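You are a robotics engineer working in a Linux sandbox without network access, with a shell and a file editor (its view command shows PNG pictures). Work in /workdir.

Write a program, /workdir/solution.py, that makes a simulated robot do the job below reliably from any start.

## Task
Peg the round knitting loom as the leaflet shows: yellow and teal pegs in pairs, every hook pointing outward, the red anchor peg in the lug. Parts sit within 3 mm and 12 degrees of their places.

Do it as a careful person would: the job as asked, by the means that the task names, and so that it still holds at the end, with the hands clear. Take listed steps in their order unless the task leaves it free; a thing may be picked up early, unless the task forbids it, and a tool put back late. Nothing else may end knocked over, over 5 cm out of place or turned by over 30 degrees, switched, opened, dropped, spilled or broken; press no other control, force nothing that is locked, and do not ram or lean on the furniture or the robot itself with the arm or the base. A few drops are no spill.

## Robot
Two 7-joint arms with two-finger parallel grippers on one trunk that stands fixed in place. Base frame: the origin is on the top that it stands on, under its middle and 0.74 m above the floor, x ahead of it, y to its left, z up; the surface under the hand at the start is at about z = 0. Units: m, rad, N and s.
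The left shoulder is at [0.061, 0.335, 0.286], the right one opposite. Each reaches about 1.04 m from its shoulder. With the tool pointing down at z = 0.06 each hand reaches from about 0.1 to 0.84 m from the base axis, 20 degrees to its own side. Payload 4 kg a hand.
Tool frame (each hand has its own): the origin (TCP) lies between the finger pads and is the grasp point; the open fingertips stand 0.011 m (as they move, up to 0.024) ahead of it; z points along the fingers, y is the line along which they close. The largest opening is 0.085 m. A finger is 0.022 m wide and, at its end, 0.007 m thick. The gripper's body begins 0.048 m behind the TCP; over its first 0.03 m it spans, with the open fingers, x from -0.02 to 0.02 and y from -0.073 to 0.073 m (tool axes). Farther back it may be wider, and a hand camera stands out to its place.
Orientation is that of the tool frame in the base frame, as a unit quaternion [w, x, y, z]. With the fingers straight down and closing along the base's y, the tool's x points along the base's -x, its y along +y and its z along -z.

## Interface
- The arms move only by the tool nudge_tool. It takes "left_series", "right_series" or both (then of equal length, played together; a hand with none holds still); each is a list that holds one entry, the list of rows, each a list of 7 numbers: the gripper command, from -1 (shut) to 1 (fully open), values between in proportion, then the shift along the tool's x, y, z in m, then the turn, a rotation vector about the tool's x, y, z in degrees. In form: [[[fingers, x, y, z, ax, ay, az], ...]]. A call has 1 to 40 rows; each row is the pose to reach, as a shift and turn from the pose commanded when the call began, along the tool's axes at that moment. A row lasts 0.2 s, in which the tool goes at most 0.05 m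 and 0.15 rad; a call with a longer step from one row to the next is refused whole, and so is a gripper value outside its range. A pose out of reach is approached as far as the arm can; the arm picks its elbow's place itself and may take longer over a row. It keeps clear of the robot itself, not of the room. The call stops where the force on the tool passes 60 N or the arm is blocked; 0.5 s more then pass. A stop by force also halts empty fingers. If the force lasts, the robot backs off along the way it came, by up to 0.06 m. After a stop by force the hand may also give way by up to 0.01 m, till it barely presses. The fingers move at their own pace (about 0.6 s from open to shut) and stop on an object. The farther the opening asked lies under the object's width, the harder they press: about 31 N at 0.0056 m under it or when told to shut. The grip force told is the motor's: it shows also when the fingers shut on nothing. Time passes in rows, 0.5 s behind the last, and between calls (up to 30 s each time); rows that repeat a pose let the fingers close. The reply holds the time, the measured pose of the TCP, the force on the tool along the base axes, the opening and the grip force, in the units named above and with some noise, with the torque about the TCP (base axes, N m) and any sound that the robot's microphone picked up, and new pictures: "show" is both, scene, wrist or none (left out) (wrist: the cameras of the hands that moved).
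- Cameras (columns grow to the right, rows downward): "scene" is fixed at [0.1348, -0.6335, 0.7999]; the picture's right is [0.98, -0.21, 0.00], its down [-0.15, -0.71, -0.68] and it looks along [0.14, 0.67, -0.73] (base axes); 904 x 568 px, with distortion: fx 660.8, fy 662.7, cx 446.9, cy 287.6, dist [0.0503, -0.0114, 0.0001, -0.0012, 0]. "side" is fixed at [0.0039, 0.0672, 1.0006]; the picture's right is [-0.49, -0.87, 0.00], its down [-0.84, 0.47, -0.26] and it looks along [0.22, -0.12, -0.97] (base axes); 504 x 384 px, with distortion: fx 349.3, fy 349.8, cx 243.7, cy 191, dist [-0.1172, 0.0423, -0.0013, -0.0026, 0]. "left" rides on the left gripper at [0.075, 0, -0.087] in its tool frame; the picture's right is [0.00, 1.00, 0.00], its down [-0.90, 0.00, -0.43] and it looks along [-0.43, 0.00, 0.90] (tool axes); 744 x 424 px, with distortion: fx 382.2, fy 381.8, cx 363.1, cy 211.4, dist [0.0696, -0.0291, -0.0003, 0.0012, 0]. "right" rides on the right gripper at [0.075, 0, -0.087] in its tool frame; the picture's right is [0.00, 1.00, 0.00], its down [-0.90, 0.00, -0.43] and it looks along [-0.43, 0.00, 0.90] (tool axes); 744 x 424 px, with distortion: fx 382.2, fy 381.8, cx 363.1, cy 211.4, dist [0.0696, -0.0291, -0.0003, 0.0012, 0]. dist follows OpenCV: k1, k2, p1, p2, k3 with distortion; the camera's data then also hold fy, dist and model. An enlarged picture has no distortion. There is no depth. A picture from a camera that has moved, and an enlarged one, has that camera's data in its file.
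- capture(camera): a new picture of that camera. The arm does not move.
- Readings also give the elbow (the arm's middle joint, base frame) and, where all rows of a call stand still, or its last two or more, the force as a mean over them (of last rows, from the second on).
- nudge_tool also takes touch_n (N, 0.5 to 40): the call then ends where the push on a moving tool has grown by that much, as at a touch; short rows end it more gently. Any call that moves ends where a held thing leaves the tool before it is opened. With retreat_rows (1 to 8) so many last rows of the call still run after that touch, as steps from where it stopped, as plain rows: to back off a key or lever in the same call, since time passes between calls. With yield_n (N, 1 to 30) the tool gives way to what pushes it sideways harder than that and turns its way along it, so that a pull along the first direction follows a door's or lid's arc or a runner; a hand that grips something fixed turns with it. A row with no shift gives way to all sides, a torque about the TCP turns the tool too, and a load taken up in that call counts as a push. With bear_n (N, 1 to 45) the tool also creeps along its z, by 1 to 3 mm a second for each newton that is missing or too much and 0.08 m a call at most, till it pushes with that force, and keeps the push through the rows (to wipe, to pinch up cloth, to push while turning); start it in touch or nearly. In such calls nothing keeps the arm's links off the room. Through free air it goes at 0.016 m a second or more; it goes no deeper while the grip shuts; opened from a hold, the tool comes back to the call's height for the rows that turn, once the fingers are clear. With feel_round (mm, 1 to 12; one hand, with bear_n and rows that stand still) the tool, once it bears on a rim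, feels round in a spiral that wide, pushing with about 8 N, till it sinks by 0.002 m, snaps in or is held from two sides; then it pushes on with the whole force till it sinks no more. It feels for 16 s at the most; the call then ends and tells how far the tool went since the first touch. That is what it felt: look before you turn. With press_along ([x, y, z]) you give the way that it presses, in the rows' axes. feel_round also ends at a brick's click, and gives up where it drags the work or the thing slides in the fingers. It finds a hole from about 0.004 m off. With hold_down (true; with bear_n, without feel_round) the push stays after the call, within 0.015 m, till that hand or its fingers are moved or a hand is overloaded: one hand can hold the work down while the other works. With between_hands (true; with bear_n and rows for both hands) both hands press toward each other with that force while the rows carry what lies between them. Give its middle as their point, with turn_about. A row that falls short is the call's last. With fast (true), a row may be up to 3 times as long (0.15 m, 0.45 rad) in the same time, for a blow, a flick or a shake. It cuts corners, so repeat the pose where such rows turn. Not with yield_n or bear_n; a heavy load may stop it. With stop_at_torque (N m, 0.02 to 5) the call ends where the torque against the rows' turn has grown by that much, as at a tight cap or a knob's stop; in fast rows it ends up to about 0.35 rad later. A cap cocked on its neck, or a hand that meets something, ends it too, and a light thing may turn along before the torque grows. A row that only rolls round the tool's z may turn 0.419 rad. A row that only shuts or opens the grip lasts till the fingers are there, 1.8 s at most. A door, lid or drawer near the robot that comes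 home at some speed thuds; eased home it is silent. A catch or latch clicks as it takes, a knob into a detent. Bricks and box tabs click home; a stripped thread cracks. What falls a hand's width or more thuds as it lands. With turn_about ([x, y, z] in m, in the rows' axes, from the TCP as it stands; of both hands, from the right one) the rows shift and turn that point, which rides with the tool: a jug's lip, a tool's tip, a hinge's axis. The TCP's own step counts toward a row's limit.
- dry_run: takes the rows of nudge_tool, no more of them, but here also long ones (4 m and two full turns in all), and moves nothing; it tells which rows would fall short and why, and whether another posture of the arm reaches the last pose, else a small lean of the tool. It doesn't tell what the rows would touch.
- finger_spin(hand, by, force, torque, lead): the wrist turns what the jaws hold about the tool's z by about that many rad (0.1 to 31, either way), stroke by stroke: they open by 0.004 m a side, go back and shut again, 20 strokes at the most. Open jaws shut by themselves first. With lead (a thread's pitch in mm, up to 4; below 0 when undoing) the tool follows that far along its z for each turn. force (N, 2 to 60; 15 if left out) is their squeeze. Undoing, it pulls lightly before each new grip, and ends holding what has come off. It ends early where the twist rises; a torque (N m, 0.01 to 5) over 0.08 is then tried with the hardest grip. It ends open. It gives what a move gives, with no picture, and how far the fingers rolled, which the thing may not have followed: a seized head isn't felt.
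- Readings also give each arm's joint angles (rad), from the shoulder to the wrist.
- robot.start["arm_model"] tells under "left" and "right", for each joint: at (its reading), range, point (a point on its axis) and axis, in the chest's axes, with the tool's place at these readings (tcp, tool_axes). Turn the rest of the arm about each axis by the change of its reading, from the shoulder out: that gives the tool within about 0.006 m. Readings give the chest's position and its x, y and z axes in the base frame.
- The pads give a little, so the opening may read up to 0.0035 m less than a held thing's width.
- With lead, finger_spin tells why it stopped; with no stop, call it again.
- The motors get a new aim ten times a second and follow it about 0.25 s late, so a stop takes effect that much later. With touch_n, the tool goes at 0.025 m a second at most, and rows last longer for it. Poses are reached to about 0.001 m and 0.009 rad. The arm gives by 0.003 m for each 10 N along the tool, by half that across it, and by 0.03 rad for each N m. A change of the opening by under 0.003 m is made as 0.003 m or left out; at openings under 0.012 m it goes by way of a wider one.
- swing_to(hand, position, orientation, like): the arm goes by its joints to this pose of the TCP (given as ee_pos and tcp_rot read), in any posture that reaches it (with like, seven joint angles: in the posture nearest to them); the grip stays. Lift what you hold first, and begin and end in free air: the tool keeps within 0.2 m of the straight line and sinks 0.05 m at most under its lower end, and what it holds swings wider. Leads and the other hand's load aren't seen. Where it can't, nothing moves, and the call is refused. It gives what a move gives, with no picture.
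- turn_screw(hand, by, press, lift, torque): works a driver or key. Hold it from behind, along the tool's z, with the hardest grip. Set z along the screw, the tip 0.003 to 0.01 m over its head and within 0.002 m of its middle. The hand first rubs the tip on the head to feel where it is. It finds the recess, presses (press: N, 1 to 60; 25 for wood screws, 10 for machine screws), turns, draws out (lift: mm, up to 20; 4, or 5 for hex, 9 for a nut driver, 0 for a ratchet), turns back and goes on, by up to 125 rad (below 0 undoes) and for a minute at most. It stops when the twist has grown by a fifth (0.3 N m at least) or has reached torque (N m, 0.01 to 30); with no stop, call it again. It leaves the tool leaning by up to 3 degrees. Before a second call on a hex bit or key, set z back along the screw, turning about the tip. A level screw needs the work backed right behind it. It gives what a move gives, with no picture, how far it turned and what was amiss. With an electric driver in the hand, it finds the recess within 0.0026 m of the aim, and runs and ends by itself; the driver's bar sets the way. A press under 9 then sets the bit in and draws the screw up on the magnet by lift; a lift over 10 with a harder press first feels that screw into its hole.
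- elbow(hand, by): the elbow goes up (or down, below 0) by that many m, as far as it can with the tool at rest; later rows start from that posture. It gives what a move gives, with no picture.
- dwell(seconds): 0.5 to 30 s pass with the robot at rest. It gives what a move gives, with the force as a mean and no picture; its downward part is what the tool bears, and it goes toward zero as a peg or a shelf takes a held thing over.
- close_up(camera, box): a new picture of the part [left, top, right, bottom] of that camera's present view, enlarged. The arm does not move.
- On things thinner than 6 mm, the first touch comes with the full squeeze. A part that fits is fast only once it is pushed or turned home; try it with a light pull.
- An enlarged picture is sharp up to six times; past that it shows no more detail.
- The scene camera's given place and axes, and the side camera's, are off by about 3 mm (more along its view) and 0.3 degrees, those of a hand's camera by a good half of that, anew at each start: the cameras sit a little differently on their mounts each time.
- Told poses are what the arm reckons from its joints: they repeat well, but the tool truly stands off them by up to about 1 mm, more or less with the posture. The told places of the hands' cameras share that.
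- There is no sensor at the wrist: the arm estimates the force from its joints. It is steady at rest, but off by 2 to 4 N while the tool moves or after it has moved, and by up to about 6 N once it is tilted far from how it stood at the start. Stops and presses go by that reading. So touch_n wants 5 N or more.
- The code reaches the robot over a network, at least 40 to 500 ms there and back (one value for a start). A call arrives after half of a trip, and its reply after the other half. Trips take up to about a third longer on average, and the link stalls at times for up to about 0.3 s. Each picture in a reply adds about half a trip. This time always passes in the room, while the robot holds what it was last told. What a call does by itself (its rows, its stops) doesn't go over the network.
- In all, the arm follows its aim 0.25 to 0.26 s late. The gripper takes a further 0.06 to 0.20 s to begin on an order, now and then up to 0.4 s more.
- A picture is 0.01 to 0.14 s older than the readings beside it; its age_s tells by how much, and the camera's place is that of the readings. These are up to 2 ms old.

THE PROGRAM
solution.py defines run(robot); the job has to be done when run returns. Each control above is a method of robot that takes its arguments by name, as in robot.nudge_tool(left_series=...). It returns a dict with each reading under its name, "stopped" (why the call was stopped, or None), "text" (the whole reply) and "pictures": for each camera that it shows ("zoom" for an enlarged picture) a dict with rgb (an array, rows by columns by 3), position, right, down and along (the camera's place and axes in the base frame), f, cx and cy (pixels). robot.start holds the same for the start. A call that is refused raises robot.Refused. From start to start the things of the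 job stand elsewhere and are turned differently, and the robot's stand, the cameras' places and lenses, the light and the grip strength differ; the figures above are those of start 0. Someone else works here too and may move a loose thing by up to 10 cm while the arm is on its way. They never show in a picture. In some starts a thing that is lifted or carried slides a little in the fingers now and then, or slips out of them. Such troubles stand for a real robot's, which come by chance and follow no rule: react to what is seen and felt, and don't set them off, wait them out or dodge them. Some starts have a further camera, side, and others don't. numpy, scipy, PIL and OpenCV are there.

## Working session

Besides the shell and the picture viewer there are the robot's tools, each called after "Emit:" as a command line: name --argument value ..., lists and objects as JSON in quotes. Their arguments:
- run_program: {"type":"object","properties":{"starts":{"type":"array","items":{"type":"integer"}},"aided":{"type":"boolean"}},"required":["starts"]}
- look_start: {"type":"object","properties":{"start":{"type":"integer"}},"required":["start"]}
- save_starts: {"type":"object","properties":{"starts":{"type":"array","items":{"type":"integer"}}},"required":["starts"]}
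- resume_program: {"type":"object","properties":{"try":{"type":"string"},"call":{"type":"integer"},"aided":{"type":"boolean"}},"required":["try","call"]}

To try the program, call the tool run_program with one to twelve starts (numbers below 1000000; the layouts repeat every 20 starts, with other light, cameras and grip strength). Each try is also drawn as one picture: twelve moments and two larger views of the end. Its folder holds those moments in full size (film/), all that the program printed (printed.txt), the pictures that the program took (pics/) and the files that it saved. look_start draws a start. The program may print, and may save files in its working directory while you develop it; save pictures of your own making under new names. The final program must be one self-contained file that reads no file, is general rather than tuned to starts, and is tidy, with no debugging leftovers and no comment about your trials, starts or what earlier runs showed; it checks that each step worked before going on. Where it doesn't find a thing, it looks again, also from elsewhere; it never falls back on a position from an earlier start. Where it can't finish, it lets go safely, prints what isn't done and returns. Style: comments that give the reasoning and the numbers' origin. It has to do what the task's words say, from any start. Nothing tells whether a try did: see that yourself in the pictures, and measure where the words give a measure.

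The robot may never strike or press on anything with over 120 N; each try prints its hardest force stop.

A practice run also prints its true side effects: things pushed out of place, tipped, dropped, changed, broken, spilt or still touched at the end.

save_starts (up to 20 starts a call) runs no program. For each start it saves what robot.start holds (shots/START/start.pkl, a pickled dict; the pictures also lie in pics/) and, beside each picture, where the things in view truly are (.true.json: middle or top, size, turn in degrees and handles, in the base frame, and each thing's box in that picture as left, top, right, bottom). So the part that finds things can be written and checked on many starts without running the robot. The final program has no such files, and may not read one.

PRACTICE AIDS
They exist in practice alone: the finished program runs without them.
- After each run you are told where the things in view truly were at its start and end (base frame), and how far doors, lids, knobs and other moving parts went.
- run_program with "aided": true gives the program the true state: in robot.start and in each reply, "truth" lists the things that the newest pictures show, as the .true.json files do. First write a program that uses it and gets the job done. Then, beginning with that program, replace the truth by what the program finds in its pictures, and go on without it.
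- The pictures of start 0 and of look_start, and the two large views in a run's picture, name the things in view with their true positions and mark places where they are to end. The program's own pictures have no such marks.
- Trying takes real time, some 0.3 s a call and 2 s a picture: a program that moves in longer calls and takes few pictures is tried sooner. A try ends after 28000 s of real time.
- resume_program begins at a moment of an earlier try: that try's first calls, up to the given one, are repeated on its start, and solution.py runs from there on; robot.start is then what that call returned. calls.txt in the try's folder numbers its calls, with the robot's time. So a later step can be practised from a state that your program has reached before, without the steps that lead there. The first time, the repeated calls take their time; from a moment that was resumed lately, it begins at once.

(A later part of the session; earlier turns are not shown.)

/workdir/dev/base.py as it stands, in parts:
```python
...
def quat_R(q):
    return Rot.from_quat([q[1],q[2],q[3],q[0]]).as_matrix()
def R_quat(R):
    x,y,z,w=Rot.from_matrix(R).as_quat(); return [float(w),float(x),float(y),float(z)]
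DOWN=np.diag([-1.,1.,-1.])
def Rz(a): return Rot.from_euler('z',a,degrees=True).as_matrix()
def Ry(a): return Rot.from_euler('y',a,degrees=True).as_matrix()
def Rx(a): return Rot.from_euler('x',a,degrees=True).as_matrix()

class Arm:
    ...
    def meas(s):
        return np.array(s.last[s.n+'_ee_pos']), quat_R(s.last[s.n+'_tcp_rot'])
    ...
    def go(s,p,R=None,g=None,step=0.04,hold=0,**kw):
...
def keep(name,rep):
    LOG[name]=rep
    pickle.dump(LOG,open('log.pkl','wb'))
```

```bash
cd /workdir; ls -R runs/002_start0 | head -80; cat runs/002_start0/calls.txt; python3 -c "
import pickle,cv2,numpy as np
L=pickle.load(open('runs/002_start0/log.pkl','rb'))
def im(k): 
    p=list(L[k]['pictures'].values())[0]['rgb'][:,:,::-1]
    o=np.zeros((424,744,3),np.uint8); o[:p.shape[0],:p.shape[1]]=p[:424,:744]; print(k,p.shape); return o
cv2.imwrite('pics/a.png',np.vstack([np.hstack([im(a)[::-1,::-1],im(b)[::-1,::-1]]) for a,b in [('leafz1','leafz0'),('leafz3','leafz2'),('leaf','leaf')]]))
cv2.imwrite('pics/b.png',np.vstack([np.hstack([im(a),im(b)]) for a,b in [('ring','ringz'),('pegs','pegsz'),('anch','anchz'),('anch2','anchz2')]]))
"
```

```text
runs/002_start0:
calls.txt
film
film.png
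log.pkl
pics
printed.txt
solution.py

runs/002_start0/film:
00_0s.png
01_0s.png
02_6s.png
03_6s.png
04_6s.png
05_6s.png
06_12s.png
07_12s.png
08_12s.png
09_12s.png
10_16s.png
11_16s.png

runs/002_start0/pics:
000_left.json
000_left.png
000_right.json
000_right.png
000_scene.json
000_scene.png
000_side.json
000_side.png
002_right.json
002_right.png
004_zoom.json
004_zoom.png
005_zoom.json
005_zoom.png
006_zoom.json
006_zoom.png
007_zoom.json
007_zoom.png
008_right.json
008_right.png
009_zoom.json
009_zoom.png
010_right.json
010_right.png
012_zoom.json
012_zoom.png
013_right.json
013_right.png
014_zoom.json
014_zoom.png
015_right.json
015_right.png
016_zoom.json
016_zoom.png
1 2.4 s nudge_tool
2 6.3 s nudge_tool
3 6.6 s close_up
4 6.9 s close_up
5 7.2 s close_up
6 7.6 s close_up
7 9.2 s nudge_tool
8 9.5 s close_up
9 11.6 s nudge_tool
10 11.9 s close_up
11 13.7 s nudge_tool
12 14.0 s close_up
13 15.8 s nudge_tool
14 16.1 s close_up
leafz1 (423, 744, 3)
leafz0 (423, 744, 3)
leafz3 (423, 744, 3)
leafz2 (423, 744, 3)
leaf (424, 744, 3)
leaf (424, 744, 3)
ring (424, 744, 3)
ringz (423, 744, 3)
pegs (424, 744, 3)
pegsz (423, 744, 3)
anch (424, 744, 3)
anchz (423, 744, 3)
anch2 (424, 744, 3)
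anchz2 (423, 744, 3)
```

View /workdir/pics/a.png

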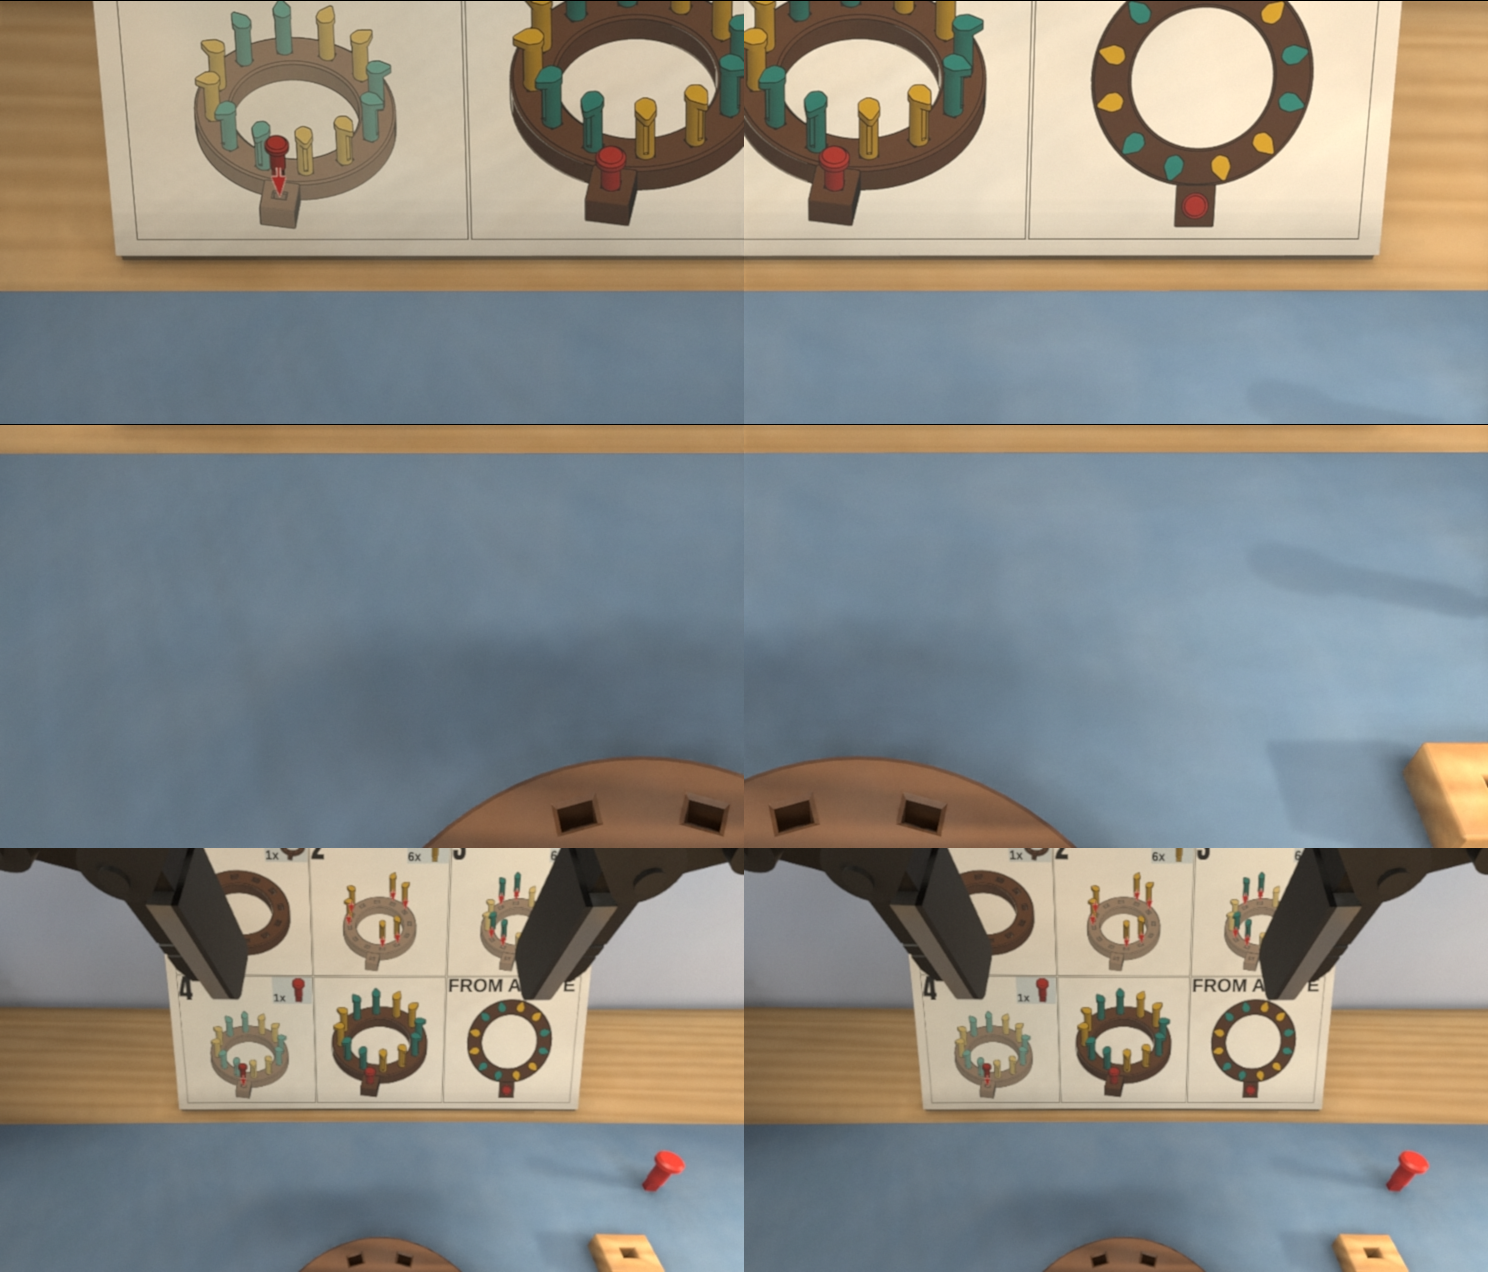

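View /workdir/pics/b.png

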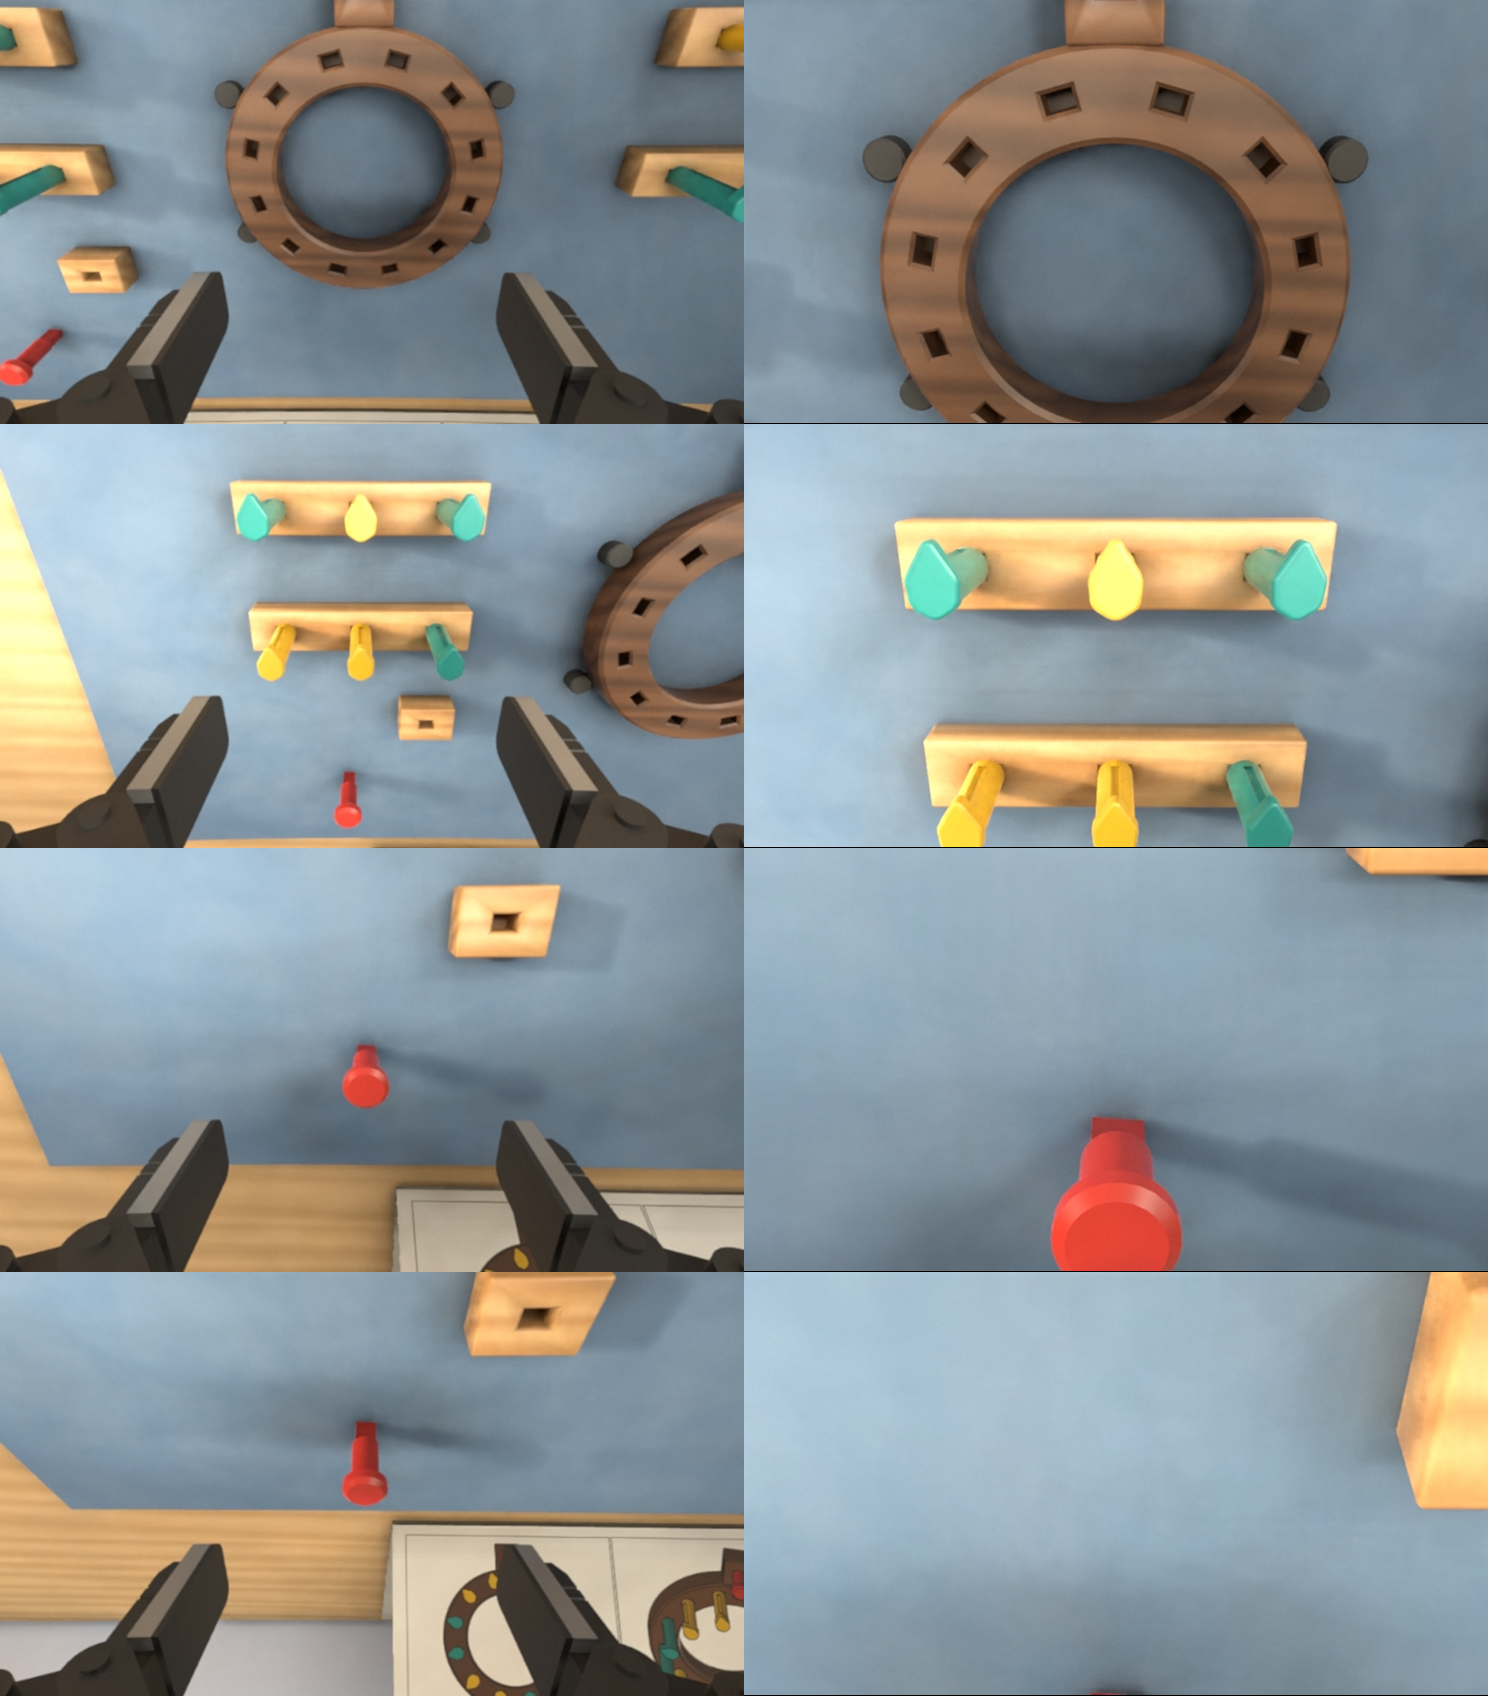

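View /workdir/runs/002_start0/film.png

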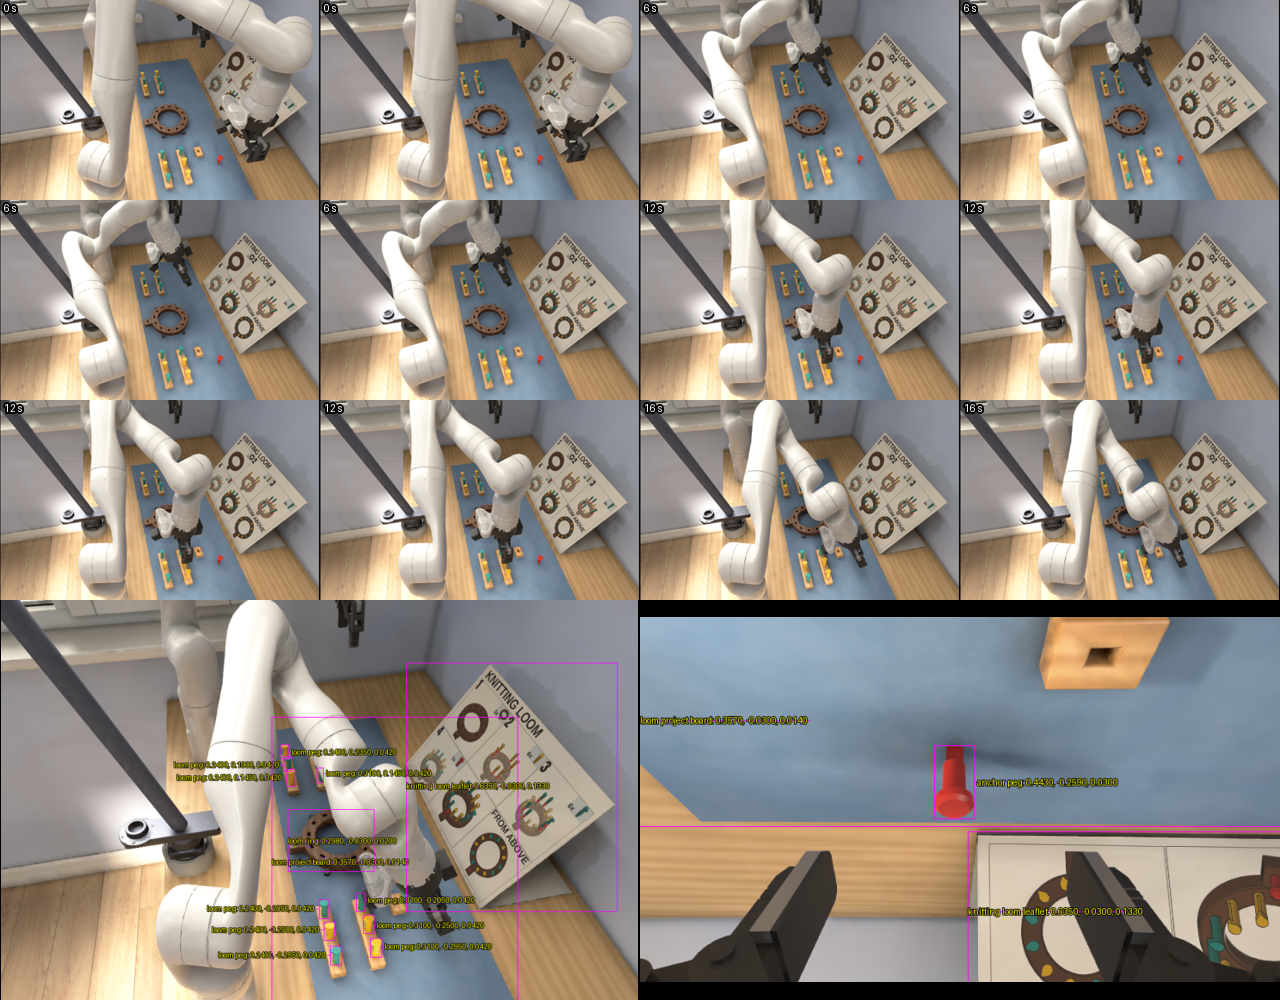

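```bash
cd /workdir; cat >> dev/base.py <<'EOF'

class Kin:
    def __init__(s,start,name):
        m=start['arm_model'][name]
        s.q0=np.array(m['at']); s.rng=np.array(m['range'])
        C=np.array(start['chest axes']).T; c=np.array(start['chest position'])
        s.pt=np.array(m['point'])@C.T+c; s.ax=np.array(m['axis'])@C.T; s.ax/=np.linalg.norm(s.ax,axis=1)[:,None]
        s.tcp=C@np.array(m['tcp'])+c; s.Rt=C@np.array(m['tool_axes']).T
    def fk(s,q):
        Rs=Rot.from_rotvec(s.ax*(np.array(q)-s.q0)[:,None]).as_matrix()
        R=np.eye(3); t=np.zeros(3); P=[];A=[]
        for i in range(7):
            P.append(R@s.pt[i]+t); A.append(R@s.ax[i])
            t=t+R@(s.pt[i]-Rs[i]@s.pt[i]); R=R@Rs[i]
        return R@s.tcp+t,R@s.Rt,np.array(P),np.array(A)
    def ik(s,p,R,q3=0.0,seed=None):
        sh=s.pt[1]; w=np.array(p)-0.3095*R[:,2]
        az=np.arctan2(w[1]-sh[1],w[0]-sh[0]); best=None
        for q7 in (0,2,-2):
            q=np.array([-az,0.2,q3,1.8,0,1.1,q7]) if seed is None else np.array(seed)
            for it in range(60):
                pp,RR,P,A=s.fk(q)
                e=np.r_[p-pp,0.3*Rot.from_matrix(R@RR.T).as_rotvec()]
                if np.linalg.norm(e)<1e-5: break
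                J=np.vstack([np.cross(A,pp-P).T,0.3*A.T]); J[:,2]=0
                d=J.T@np.linalg.solve(J@J.T+1e-4*np.eye(6),e); d*=min(1,0.4/np.abs(d).max()); q=q+d
            if np.linalg.norm(e)<1e-4:
                q=(q+np.pi)%(2*np.pi)-np.pi
                return q
        return None
    def margin(s,q): return np.minimum(q-s.rng[:,0],s.rng[:,1]-q)
EOF
python3 -c "
exec(open('dev/base.py').read())
np.set_printoptions(precision=2,suppress=True,linewidth=200)
s=pickle.load(open('shots/0/start.pkl','rb'))
K={n:Kin(s,n) for n in ('left','right')}
print(K['right'].fk([1.714, 1.433, 2.436, 1.948, -1.223, 1.888, -2.744])[0]*1e3, K['left'].fk([-0.354, 0.12, -0.496, 1.738, 0.061, 1.297, 2.986])[0]*1e3)
for n,p in [('left',(0.19,0.335)),('left',(0.19,0.245)),('left',(0.24,0.235)),('left',(0.31,0.145)),('right',(0.19,0.335)),('right',(0.24,-0.395)),('right',(0.19,-0.295)),('right',(0.31,-0.25))]:
  for t in (0,15,20,25,30):
    R=Ry(t)@Rz(180)@DOWN
    q=K[n].ik(np.array([*p,0.065]),R)
    print(n,p,t,R[:,2],q, None if q is None else K[n].margin(q).min().round(2))
"
```

```text
[359.75 -30.02 258.95] [400.8  299.66 310.32]
left (0.19, 0.335) 0 [ 0.  0. -1.] [-0.05  0.29  0.    2.82 -0.    0.03  0.05] -0.29
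left (0.19, 0.335) 15 [-0.26  0.   -0.97] [-0.03  0.39  0.    2.59  0.02  0.42  0.01] -0.06
left (0.19, 0.335) 20 [-0.34  0.   -0.94] [-0.03  0.45  0.    2.52  0.02  0.52  0.01] 0.01
left (0.19, 0.335) 25 [-0.42  0.   -0.91] [-0.02  0.5   0.    2.45  0.02  0.62  0.01] 0.08
left (0.19, 0.335) 30 [-0.5   0.   -0.87] [-0.02  0.56  0.    2.39  0.02  0.72  0.01] 0.15
left (0.19, 0.245) 0 [ 0.  0. -1.] [ 0.57  0.3   0.    2.74 -0.    0.09 -0.57] -0.21
left (0.19, 0.245) 15 [-0.26  0.   -0.97] [ 0.38  0.41  0.    2.54 -0.22  0.45 -0.17] -0.01
left (0.19, 0.245) 20 [-0.34  0.   -0.94] [ 0.34  0.46  0.    2.48 -0.22  0.55 -0.13] 0.05
left (0.19, 0.245) 25 [-0.42  0.   -0.91] [ 0.31  0.51  0.    2.41 -0.22  0.65 -0.11] 0.12
left (0.19, 0.245) 30 [-0.5   0.   -0.87] [ 0.29  0.57  0.    2.35 -0.21  0.74 -0.09] 0.18
left (0.24, 0.235) 0 [ 0.  0. -1.] [ 0.48  0.34  0.    2.6  -0.    0.2  -0.48] -0.07
left (0.24, 0.235) 15 [-0.26  0.   -0.97] [ 0.35  0.45  0.    2.39 -0.17  0.55 -0.19] 0.14
left (0.24, 0.235) 20 [-0.34  0.   -0.94] [ 0.32  0.5   0.    2.32 -0.18  0.66 -0.16] 0.21
left (0.24, 0.235) 25 [-0.42  0.   -0.91] [ 0.29  0.56  0.    2.25 -0.18  0.76 -0.14] 0.28
left (0.24, 0.235) 30 [-0.5   0.   -0.87] [ 0.27  0.62  0.    2.19 -0.18  0.86 -0.12] 0.35
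left (0.31, 0.145) 0 [ 0.  0. -1.] [ 0.63  0.46  0.    2.27 -0.    0.41 -0.63] 0.26
left (0.31, 0.145) 15 [-0.26  0.   -0.97] [ 0.51  0.57  0.    2.07 -0.19  0.74 -0.35] 0.46
left (0.31, 0.145) 20 [-0.34  0.   -0.94] [ 0.48  0.62  0.    2.   -0.21  0.85 -0.31] 0.53
left (0.31, 0.145) 25 [-0.42  0.   -0.91] [ 0.45  0.67  0.    1.93 -0.23  0.95 -0.28] 0.6
left (0.31, 0.145) 30 [-0.5   0.   -0.87] [ 0.43  0.73  0.    1.86 -0.24  1.05 -0.25] 0.67
right (0.19, 0.335) 0 [ 0.  0. -1.] [ 1.38  1.12  0.    0.77  0.    1.26 -1.38] 0.73
right (0.19, 0.335) 15 [-0.26  0.   -0.97] [ 1.26  1.2   0.    0.61 -0.25  1.42 -1.21] 0.58
right (0.19, 0.335) 20 [-0.34  0.   -0.94] [ 1.23  1.24  0.    0.54 -0.33  1.48 -1.18] 0.51
right (0.19, 0.335) 25 [-0.42  0.   -0.91] [ 1.19  1.29  0.    0.46 -0.4   1.56 -1.16] 0.42
right (0.19, 0.335) 30 [-0.5   0.   -0.87] [ 1.16  1.36  0.    0.34 -0.48  1.65 -1.15] 0.31
right (0.24, -0.395) 0 [ 0.  0. -1.] [-0.35  0.33  0.    2.64 -0.    0.18  0.35] -0.1
right (0.24, -0.395) 15 [-0.26  0.   -0.97] [-0.25  0.44  0.    2.42  0.13  0.54  0.13] 0.11
right (0.24, -0.395) 20 [-0.34  0.   -0.94] [-0.23  0.5   0.    2.35  0.13  0.65  0.11] 0.19
right (0.24, -0.395) 25 [-0.42  0.   -0.91] [-0.21  0.55  0.    2.28  0.13  0.75  0.1 ] 0.25
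right (0.24, -0.395) 30 [-0.5   0.   -0.87] [-0.2   0.61  0.    2.21  0.13  0.84  0.08] 0.32
right (0.19, -0.295) 0 [ 0.  0. -1.] [ 0.25  0.29  0.    2.81 -0.    0.04 -0.25] -0.28
right (0.19, -0.295) 15 [-0.26  0.   -0.97] [ 0.16  0.4   0.    2.58 -0.1   0.42 -0.06] -0.05
right (0.19, -0.295) 20 [-0.34  0.   -0.94] [ 0.14  0.45  0.    2.51 -0.1   0.53 -0.05] 0.02
right (0.19, -0.295) 25 [-0.42  0.   -0.91] [ 0.13  0.51  0.    2.45 -0.09  0.63 -0.04] 0.08
right (0.19, -0.295) 30 [-0.5   0.   -0.87] [ 0.12  0.57  0.    2.38 -0.09  0.72 -0.03] 0.15
right (0.31, -0.25) 0 [ 0.  0. -1.] [ 0.3   0.4   0.    2.42 -0.    0.32 -0.3 ] 0.11
right (0.31, -0.25) 15 [-0.26  0.   -0.97] [ 0.23  0.52  0.    2.19 -0.1   0.68 -0.15] 0.34
right (0.31, -0.25) 20 [-0.34  0.   -0.94] [ 0.22  0.57  0.    2.12 -0.1   0.79 -0.13] 0.41
right (0.31, -0.25) 25 [-0.42  0.   -0.91] [ 0.2   0.63  0.    2.05 -0.11  0.9  -0.12] 0.48
right (0.31, -0.25) 30 [-0.5   0.   -0.87] [ 0.19  0.69  0.    1.97 -0.11  1.   -0.11] 0.56
```

```bash
cd /workdir; cat >> dev/base.py <<'EOF'

CAM=np.array([0.075,0,-0.087])
def proj(pic,P):
    P=np.atleast_2d(P)-pic['position']
    x=P@pic['right']/(P@pic['along']); y=P@pic['down']/(P@pic['along'])
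    if 'dist' in pic:
        k1,k2,p1,p2,k3=pic['dist']; r=x*x+y*y; g=1+k1*r+k2*r*r+k3*r**3
        x,y=x*g+2*p1*x*y+p2*(r+2*x*x), y*g+p1*(r+2*y*y)+2*p2*x*y
    return np.c_[pic['cx']+pic['f']*x,pic['cy']+pic.get('fy',pic['f'])*y]
def swing(a,K,p,R,q3=0.0):
    q=K.ik(np.array(p),R,q3); print('want q',np.round(q,2))
    a.last=a.r.swing_to(hand=a.n,position=list(map(float,p)),orientation=R_quat(R),like=q.tolist())
    a.p,a.R=np.array(p,float),R
    mp,mR=a.meas()
    print(a.n,'swing',np.round(p,4),'err mm',np.round((mp-p)*1e3,1),'deg',np.round(np.degrees(Rot.from_matrix(mR@R.T).as_rotvec()),2),'F',a.last[a.n+'_contact_force'],'q',a.last[a.n+'_joint angles'],'stop',a.last['stopped'],'t',a.last['clock'])
    print(a.last['text'].split('clock')[0])
def zoom(a,P,k,name):
    st=a.r.start; p0=st['pictures'][a.n]; R0=quat_R(st[a.n+'_tcp_rot']); t0=np.array(st[a.n+'_ee_pos'])
    mp,mR=a.meas(); Q=mR@R0.T
    pic=dict(p0,position=mp+Q@(p0['position']-t0),right=Q@p0['right'],down=Q@p0['down'],along=Q@p0['along'])
    u,v=proj(pic,P)[0]; w,h=744/k/2,424/k/2
    u=np.clip(u,w,744-w); v=np.clip(v,h,424-h)
    z=a.r.close_up(camera=a.n,box=[float(u-w),float(v-h),float(u+w),float(v+h)]); z['pose']=(mp,mR); keep(name,z); print(name,z['text']); return z
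def grip(w): return float(np.clip(w/0.085*2-1,-1,1))
EOF
cat dev/base.py > solution.py; cat >> solution.py <<'EOF'
def run(robot):
    L=Arm(robot,'left'); R=Arm(robot,'right')
    KL=Kin(robot.start,'left'); KR=Kin(robot.start,'right')
    swing(L,KL,[0.36,0.33,0.25],Rz(180)@DOWN)
    T=Ry(25)@Rz(180)@DOWN
    swing(R,KR,[0.31,-0.25,0.2],T)
    peg=np.array([0.312,-0.25,0.071])
    R.go(peg+[0,0,0.035],T,grip(0.035),hold=2,show='wrist'); keep('above',R.last)
    zoom(R,peg-[0,0,0.02],3,'abovez')
    R.go(peg+[0,0,-0.012],T,step=0.01,hold=2,show='wrist'); keep('at',R.last)
    R.go(R.p,T,-1,hold=2,show='wrist'); keep('grip',R.last)
    zoom(R,peg-[0,0,0.02],3,'gripz')
    for k in range(4):
        R.go(R.p+[0,0,0.004],T,hold=2)
    R.go(R.p+[0,0,0.04],T,hold=2)
    R.go([0.40,-0.10,0.16],T,hold=2,show='wrist'); keep('held',R.last)
    zoom(R,R.p-[0,0,0.02],3,'heldz')
    zoom(R,R.p-[0,0,0.04],6,'heldz6')
    # left camera looks along -y horizontally-ish
    TL=Rx(-64.6)@Rz(-90)@DOWN
    print(TL)
    campos=np.array([0.40,0.06,0.14])
    TL=Rx(-64.6)@Rz(-90)@DOWN
    look=TL@np.array([-0.43,0,0.9]); print(look)
    TL=Rx(-45)@Rz(-90)@DOWN; look=TL@np.array([-0.43,0,0.9]); print(look)
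    tgt=R.p-[0,0,0.02]
    p=tgt-look*0.2-TL@CAM
    print(p)
    swing(L,KL,p+[0,0.06,0.06],TL)
    L.go(p,TL,hold=2,show='wrist'); keep('side',L.last)
    zoom(L,tgt,3,'sidez')
    R.go(R.p,Rz(90)@T,hold=2,show='both'); keep('rot',R.last)
    zoom(L,tgt,3,'sidez2')
EOF
python3 -c "
exec(open('dev/base.py').read())
for y in (90,-90):
  for a in (45,-45):
    TL=Rx(a)@Rz(y)@DOWN; print(y,a,TL@np.array([-0.43,0,0.9]),TL[:,2],TL@CAM)
"
```

```text
90 45 [ 9.54791801e-17  9.40452019e-01 -3.32340187e-01] [ 0.          0.70710678 -0.70710678] [-1.66533454e-17 -1.14551299e-01  8.48528137e-03]
90 -45 [ 9.54791801e-17 -3.32340187e-01 -9.40452019e-01] [ 0.         -0.70710678 -0.70710678] [-1.66533454e-17  8.48528137e-03  1.14551299e-01]
-90 45 [ 9.54791801e-17  3.32340187e-01 -9.40452019e-01] [ 0.          0.70710678 -0.70710678] [-1.66533454e-17 -8.48528137e-03  1.14551299e-01]
-90 -45 [ 9.54791801e-17 -9.40452019e-01 -3.32340187e-01] [ 0.         -0.70710678 -0.70710678] [-1.66533454e-17  1.14551299e-01  8.48528137e-03]
```

```bash
cd /workdir; sed -i 's/look\*0.2-TL/look*0.29-TL/' solution.py
```

```text
(no output)
```

Emit:
run_program --starts '[0]' --aided true

```text
start 0: the program ran to its end; ended at 42 s after 20 calls; force stops 0; side effects: lm peg is still touched; picture: runs/003_start0/film.png
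truly, at the start (base frame, m): loom peg middle [0.24, -0.25, 0.042], turned -90.0 degrees; loom peg middle [0.24, 0.145, 0.042], turned -90.0 degrees; loom peg middle [0.31, 0.145, 0.042], turned -90.0 degrees; loom peg middle [0.31, -0.205, 0.042], turned -90.0 degrees; loom peg middle [0.31, 0.235, 0.042], turned -90.0 degrees; loom peg middle [0.31, -0.25, 0.042], turned -90.0 degrees; loom peg middle [0.24, 0.19, 0.042], turned -90.0 degrees; loom peg middle [0.24, -0.205, 0.042], turned -90.0 degrees; loom peg middle [0.31, -0.295, 0.042], turned -90.0 degrees; loom peg middle [0.24, 0.235, 0.042], turned -90.0 degrees; loom peg middle [0.24, -0.295, 0.042], turned -90.0 degrees; loom peg middle [0.31, 0.19, 0.042], turned -90.0 degrees; anchor peg middle [0.443, -0.259, 0.03], turned 86.0 degrees; knitting loom leaflet middle [0.635, -0.03, 0.133], turned -90.0 degrees; loom project board middle [0.357, -0.03, 0.014], turned -90.0 degrees; loom ring middle [0.298, -0.03, 0.02], turned -90.0 degrees
truly, at the end (base frame, m): loom peg middle [0.24, -0.25, 0.042], turned -90.0 degrees; loom peg middle [0.24, 0.145, 0.042], turned -90.0 degrees; loom peg middle [0.31, 0.145, 0.042], turned -90.0 degrees; loom peg middle [0.31, -0.205, 0.042], turned -90.0 degrees; loom peg middle [0.31, 0.235, 0.042], turned -90.0 degrees; loom peg middle [0.401, -0.102, 0.143], turned 0.0 degrees; loom peg middle [0.24, 0.19, 0.042], turned -90.0 degrees; loom peg middle [0.24, -0.205, 0.042], turned -90.0 degrees; loom peg middle [0.31, -0.295, 0.042], turned -90.0 degrees; loom peg middle [0.24, 0.235, 0.042], turned -90.0 degrees; loom peg middle [0.24, -0.295, 0.042], turned -90.0 degrees; loom peg middle [0.31, 0.19, 0.042], turned -90.0 degrees; anchor peg middle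 [0.443, -0.259, 0.03], turned 86.0 degrees; loom project board middle [0.357, -0.03, 0.014], turned -90.0 degrees; loom ring middle [0.298, -0.03, 0.02], turned -90.0 degrees; knitting loom leaflet middle [0.635, -0.03, 0.133], turned -90.0 degrees
56 0.2 q [0.195, 0.646, -0.007, 2.042, -0.106, 0.885, -0.117] stop None t 19.8
right go [ 0.312 -0.25   0.059] err mm [-0.4 -0.3  0.2] deg [ 0.11  0.07 -0.02] F [0.6, -0.4, 1.2] w 0.0128 30.5 q [0.195, 0.644, -0.007, 2.042, -0.106, 0.885, -0.117] stop None t 21.6
gripz 3.02 times; it has an f, cx and cy of its own
right go [ 0.312 -0.25   0.063] err mm [ 0.  -0.4  0.2] deg [ 0.11  0.07 -0.02] F [0.0, -0.6, 0.4] w 0.0128 30.5 q [0.195, 0.635, -0.007, 2.04, -0.105, 0.897, -0.119] stop None t 23.3
right go [ 0.312 -0.25   0.067] err mm [-0.2 -0.2  0.3] deg [ 0.11  0.07 -0.02] F [0.2, -1.1, 0.3] w 0.0128 31.1 q [0.195, 0.625, -0.007, 2.039, -0.105, 0.908, -0.12] stop None t 24.6
right go [ 0.312 -0.25   0.071] err mm [-0.6 -0.3  0.1] deg [0.14 0.07 0.09] F [-0.5, 0.4, -0.4] w 0.0128 31.0 q [0.197, 0.616, -0.007, 2.037, -0.105, 0.918, -0.12] stop None t 26.0
right go [ 0.312 -0.25   0.075] err mm [-0.3 -0.3  0.1] deg [ 0.11  0.07 -0.02] F [-1.3, 0.2, -0.8] w 0.0128 31.6 q [0.197, 0.606, -0.007, 2.035, -0.103, 0.93, -0.122] stop None t 27.3
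right go [ 0.312 -0.25   0.115] err mm [ 0.2 -0.3  0.3] deg [ 0.11  0.07 -0.02] F [-1.2, 0.1, -0.3] w 0.0128 30.9 q [0.197, 0.517, -0.005, 2.004, -0.096, 1.051, -0.136] stop None t 28.8
right go [ 0.4  -0.1   0.16] err mm [0.3 0.2 0.2] deg [ 0.11  0.07 -0.02] F [-1.4, -0.8, -0.3] w 0.0128 30.9 q [0.421, 0.674, -0.052, 1.485, -0.164, 1.377, -0.403] stop None t 30.9
heldz 3.01 times; it has an f, cx and cy of its own
heldz6 5.99 times; it has an f, cx and cy of its own
[[-2.22044605e-16  1.00000000e+00  0.00000000e+00]
 [ 4.28935133e-01  9.52427322e-17 -9.03335293e-01]
 [-9.03335293e-01 -2.00580728e-16 -4.28935133e-01]]
[ 9.54791801e-17 -9.97443871e-01  2.39255587e-03]
[ 9.54791801e-17 -9.40452019e-01 -3.32340187e-01]
[0.4        0.05817979 0.22789337]
want q [-0.02  0.22  0.    2.01 -0.89  1.14 -1.06]
left swing [0.4    0.1182 0.2879] err mm [ 0.1 -0.5 -0.1] deg [-0.    0.01 -0.18] F [-3.3, -0.7, 0.6] q [0.012, 0.216, 0.042, 2.005, -0.894, 1.152, -1.056] stop None t 35.7

left go [0.4    0.0582 0.2279] err mm [-0.2  0.3 -0.6] deg [0.03 0.11 0.04] F [-2.5, -1.7, 0.8] w 0.0852 0.1 q [0.086, 0.337, -0.082, 2.091, -1.049, 0.899, -0.969] stop None t 37.4
sidez 3.00 times; it has an f, cx and cy of its own
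right go [ 0.4  -0.1   0.16] err mm [0.1 0.5 0.4] deg [ 0.09  0.06 -0.1 ] F [-1.0, 0.2, -0.5] w 0.0128 30.8 q [0.618, 0.646, -0.311, 1.583, 0.463, 1.33, 0.464] stop None t 41.5
sidez2 3.00 times; it has an f, cx and cy of its own
```

```bash
cd /workdir; head -8 runs/003_start0/printed.txt; cat > dev/show.py <<'EOF'
import pickle,cv2,numpy as np,sys
L=pickle.load(open(sys.argv[1]+'/log.pkl','rb'))
def im(k): 
    p=list(L[k]['pictures'].values())[0]['rgb'][:,:,::-1]
    o=np.zeros((424,744,3),np.uint8); o[:p.shape[0],:p.shape[1]]=p[:424,:744]; cv2.putText(o,k,(5,20),0,0.6,(255,255,255),1); return o
ks=sys.argv[2:]; ims=[im(k) for k in ks]
if len(ims)%2: ims.append(ims[0]*0)
cv2.imwrite('pics/a.png',np.vstack([np.hstack(ims[i:i+2]) for i in range(0,len(ims),2)]))
EOF
python3 dev/show.py runs/003_start0 above abovez grip gripz heldz heldz6 sidez sidez2
```

```text
want q [-0.    0.05  0.    2.   -0.    1.09  0.  ]
left swing [0.36 0.33 0.25] err mm [-0.4 -0.3 -0.3] deg [0.23 0.23 0.23] F [0.8, -1.5, 1.6] q [0.005, 0.054, 0.005, 2.004, 0.003, 1.087, -0.003] stop None t 7.8

want q [ 0.2   0.36  0.    1.9  -0.09  1.31 -0.16]
right swing [ 0.31 -0.25  0.2 ] err mm [0.2 0.1 0. ] deg [-0.22 -0.04  0.05] F [-0.4, -0.2, -0.5] q [0.206, 0.356, 0.0, 1.904, -0.086, 1.311, -0.168] stop None t 15.5

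right go [ 0.312 -0.25   0.106] err mm [-0.4  0.1 -0.2] deg [ 0.11  0.07 -0.02] F [-0.6, -0.2, 0.7] w 0.0356 0.0 q [0.199, 0.538, -0.003, 2.012, -0.099, 1.023, -0.133] stop None t 17.2
abovez 3.00 times; it has an f, cx and cy of its own
```

View /workdir/pics/a.png

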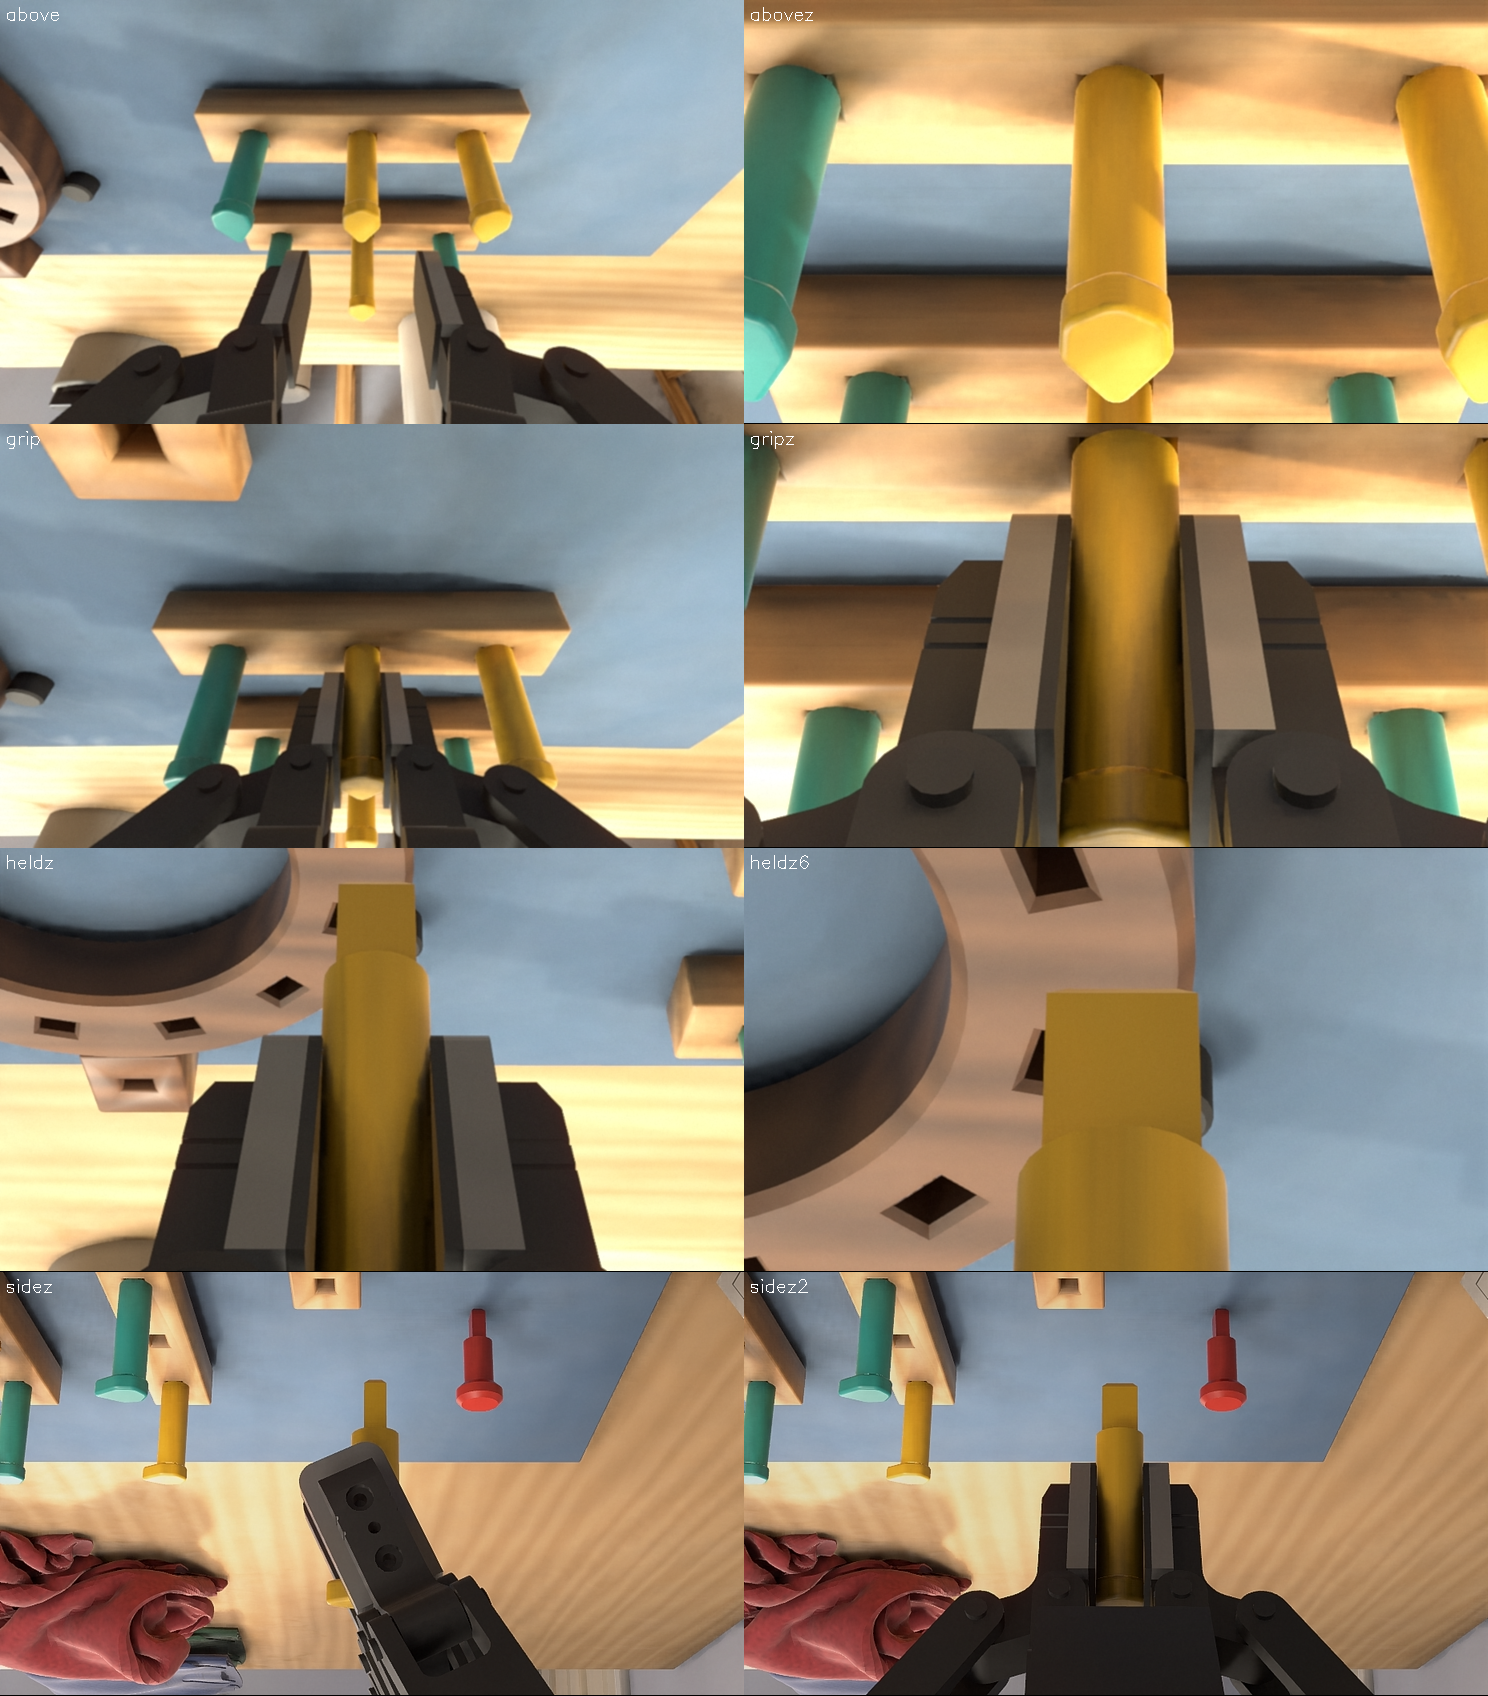

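```bash
cd /workdir; cat dev/base.py > solution.py; cat >> solution.py <<'EOF'
def cam_pose(target,yaw,elev,dist):
    # yaw: azimuth of the camera seen from the target; elev: angle of the view from the vertical
    T=Rz(yaw)@Ry(elev-25.5)@Rz(180)@DOWN
    look=T@np.array([-0.4305,0,0.9026])
    return np.array(target)-look*dist-T@CAM,T
def run(robot):
    L=Arm(robot,'left'); R=Arm(robot,'right')
    KL=Kin(robot.start,'left'); KR=Kin(robot.start,'right')
    swing(L,KL,[0.36,0.36,0.25],Rz(180)@DOWN)
    c=np.array([0.312,-0.03,0.031])
    first=True
    for i,(yaw,el) in enumerate([(130,10),(40,10),(0,45),(-50,10)]):
        p,T=cam_pose(c,yaw,el,0.22)
        if first: swing(R,KR,p+[0,0,0.05],T); first=False
        R.go(p,T,hold=2,show='wrist'); R.last['pose']=R.meas(); keep('ring%d'%i,R.last)
        zoom(R,c,1.3,'ring%dz'%i)
        zoom(R,c+[-0.085,0,0],4,'lug%d'%i)
        zoom(R,c+[0.065,0,0],4,'far%d'%i)
    a=np.array([0.443,-0.259,0.03])
    for i,(yaw,el) in enumerate([(-60,50),(0,25),(60,45),(120,45)]):
        p,T=cam_pose(a,yaw,el,0.2)
        R.go(p,T,hold=2); zoom(R,a,3,'anch%d'%i)
    a=np.array([0.312,-0.25,0.05])
    for i,(yaw,el) in enumerate([(100,30),(45,50),(0,0),(-45,50)]):
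        p,T=cam_pose(a,yaw,el,0.2)
        R.go(p,T,hold=2); zoom(R,a,2.5,'peg%d'%i)
    zoom(R,[0.312,-0.25,0.071],6,'head')
    p,T=cam_pose(a,0,0,0.2)
    R.go(p,T,hold=2); zoom(R,[0.312,-0.25,0.071],5,'headtop')
EOF
```

```text
(no output)
```

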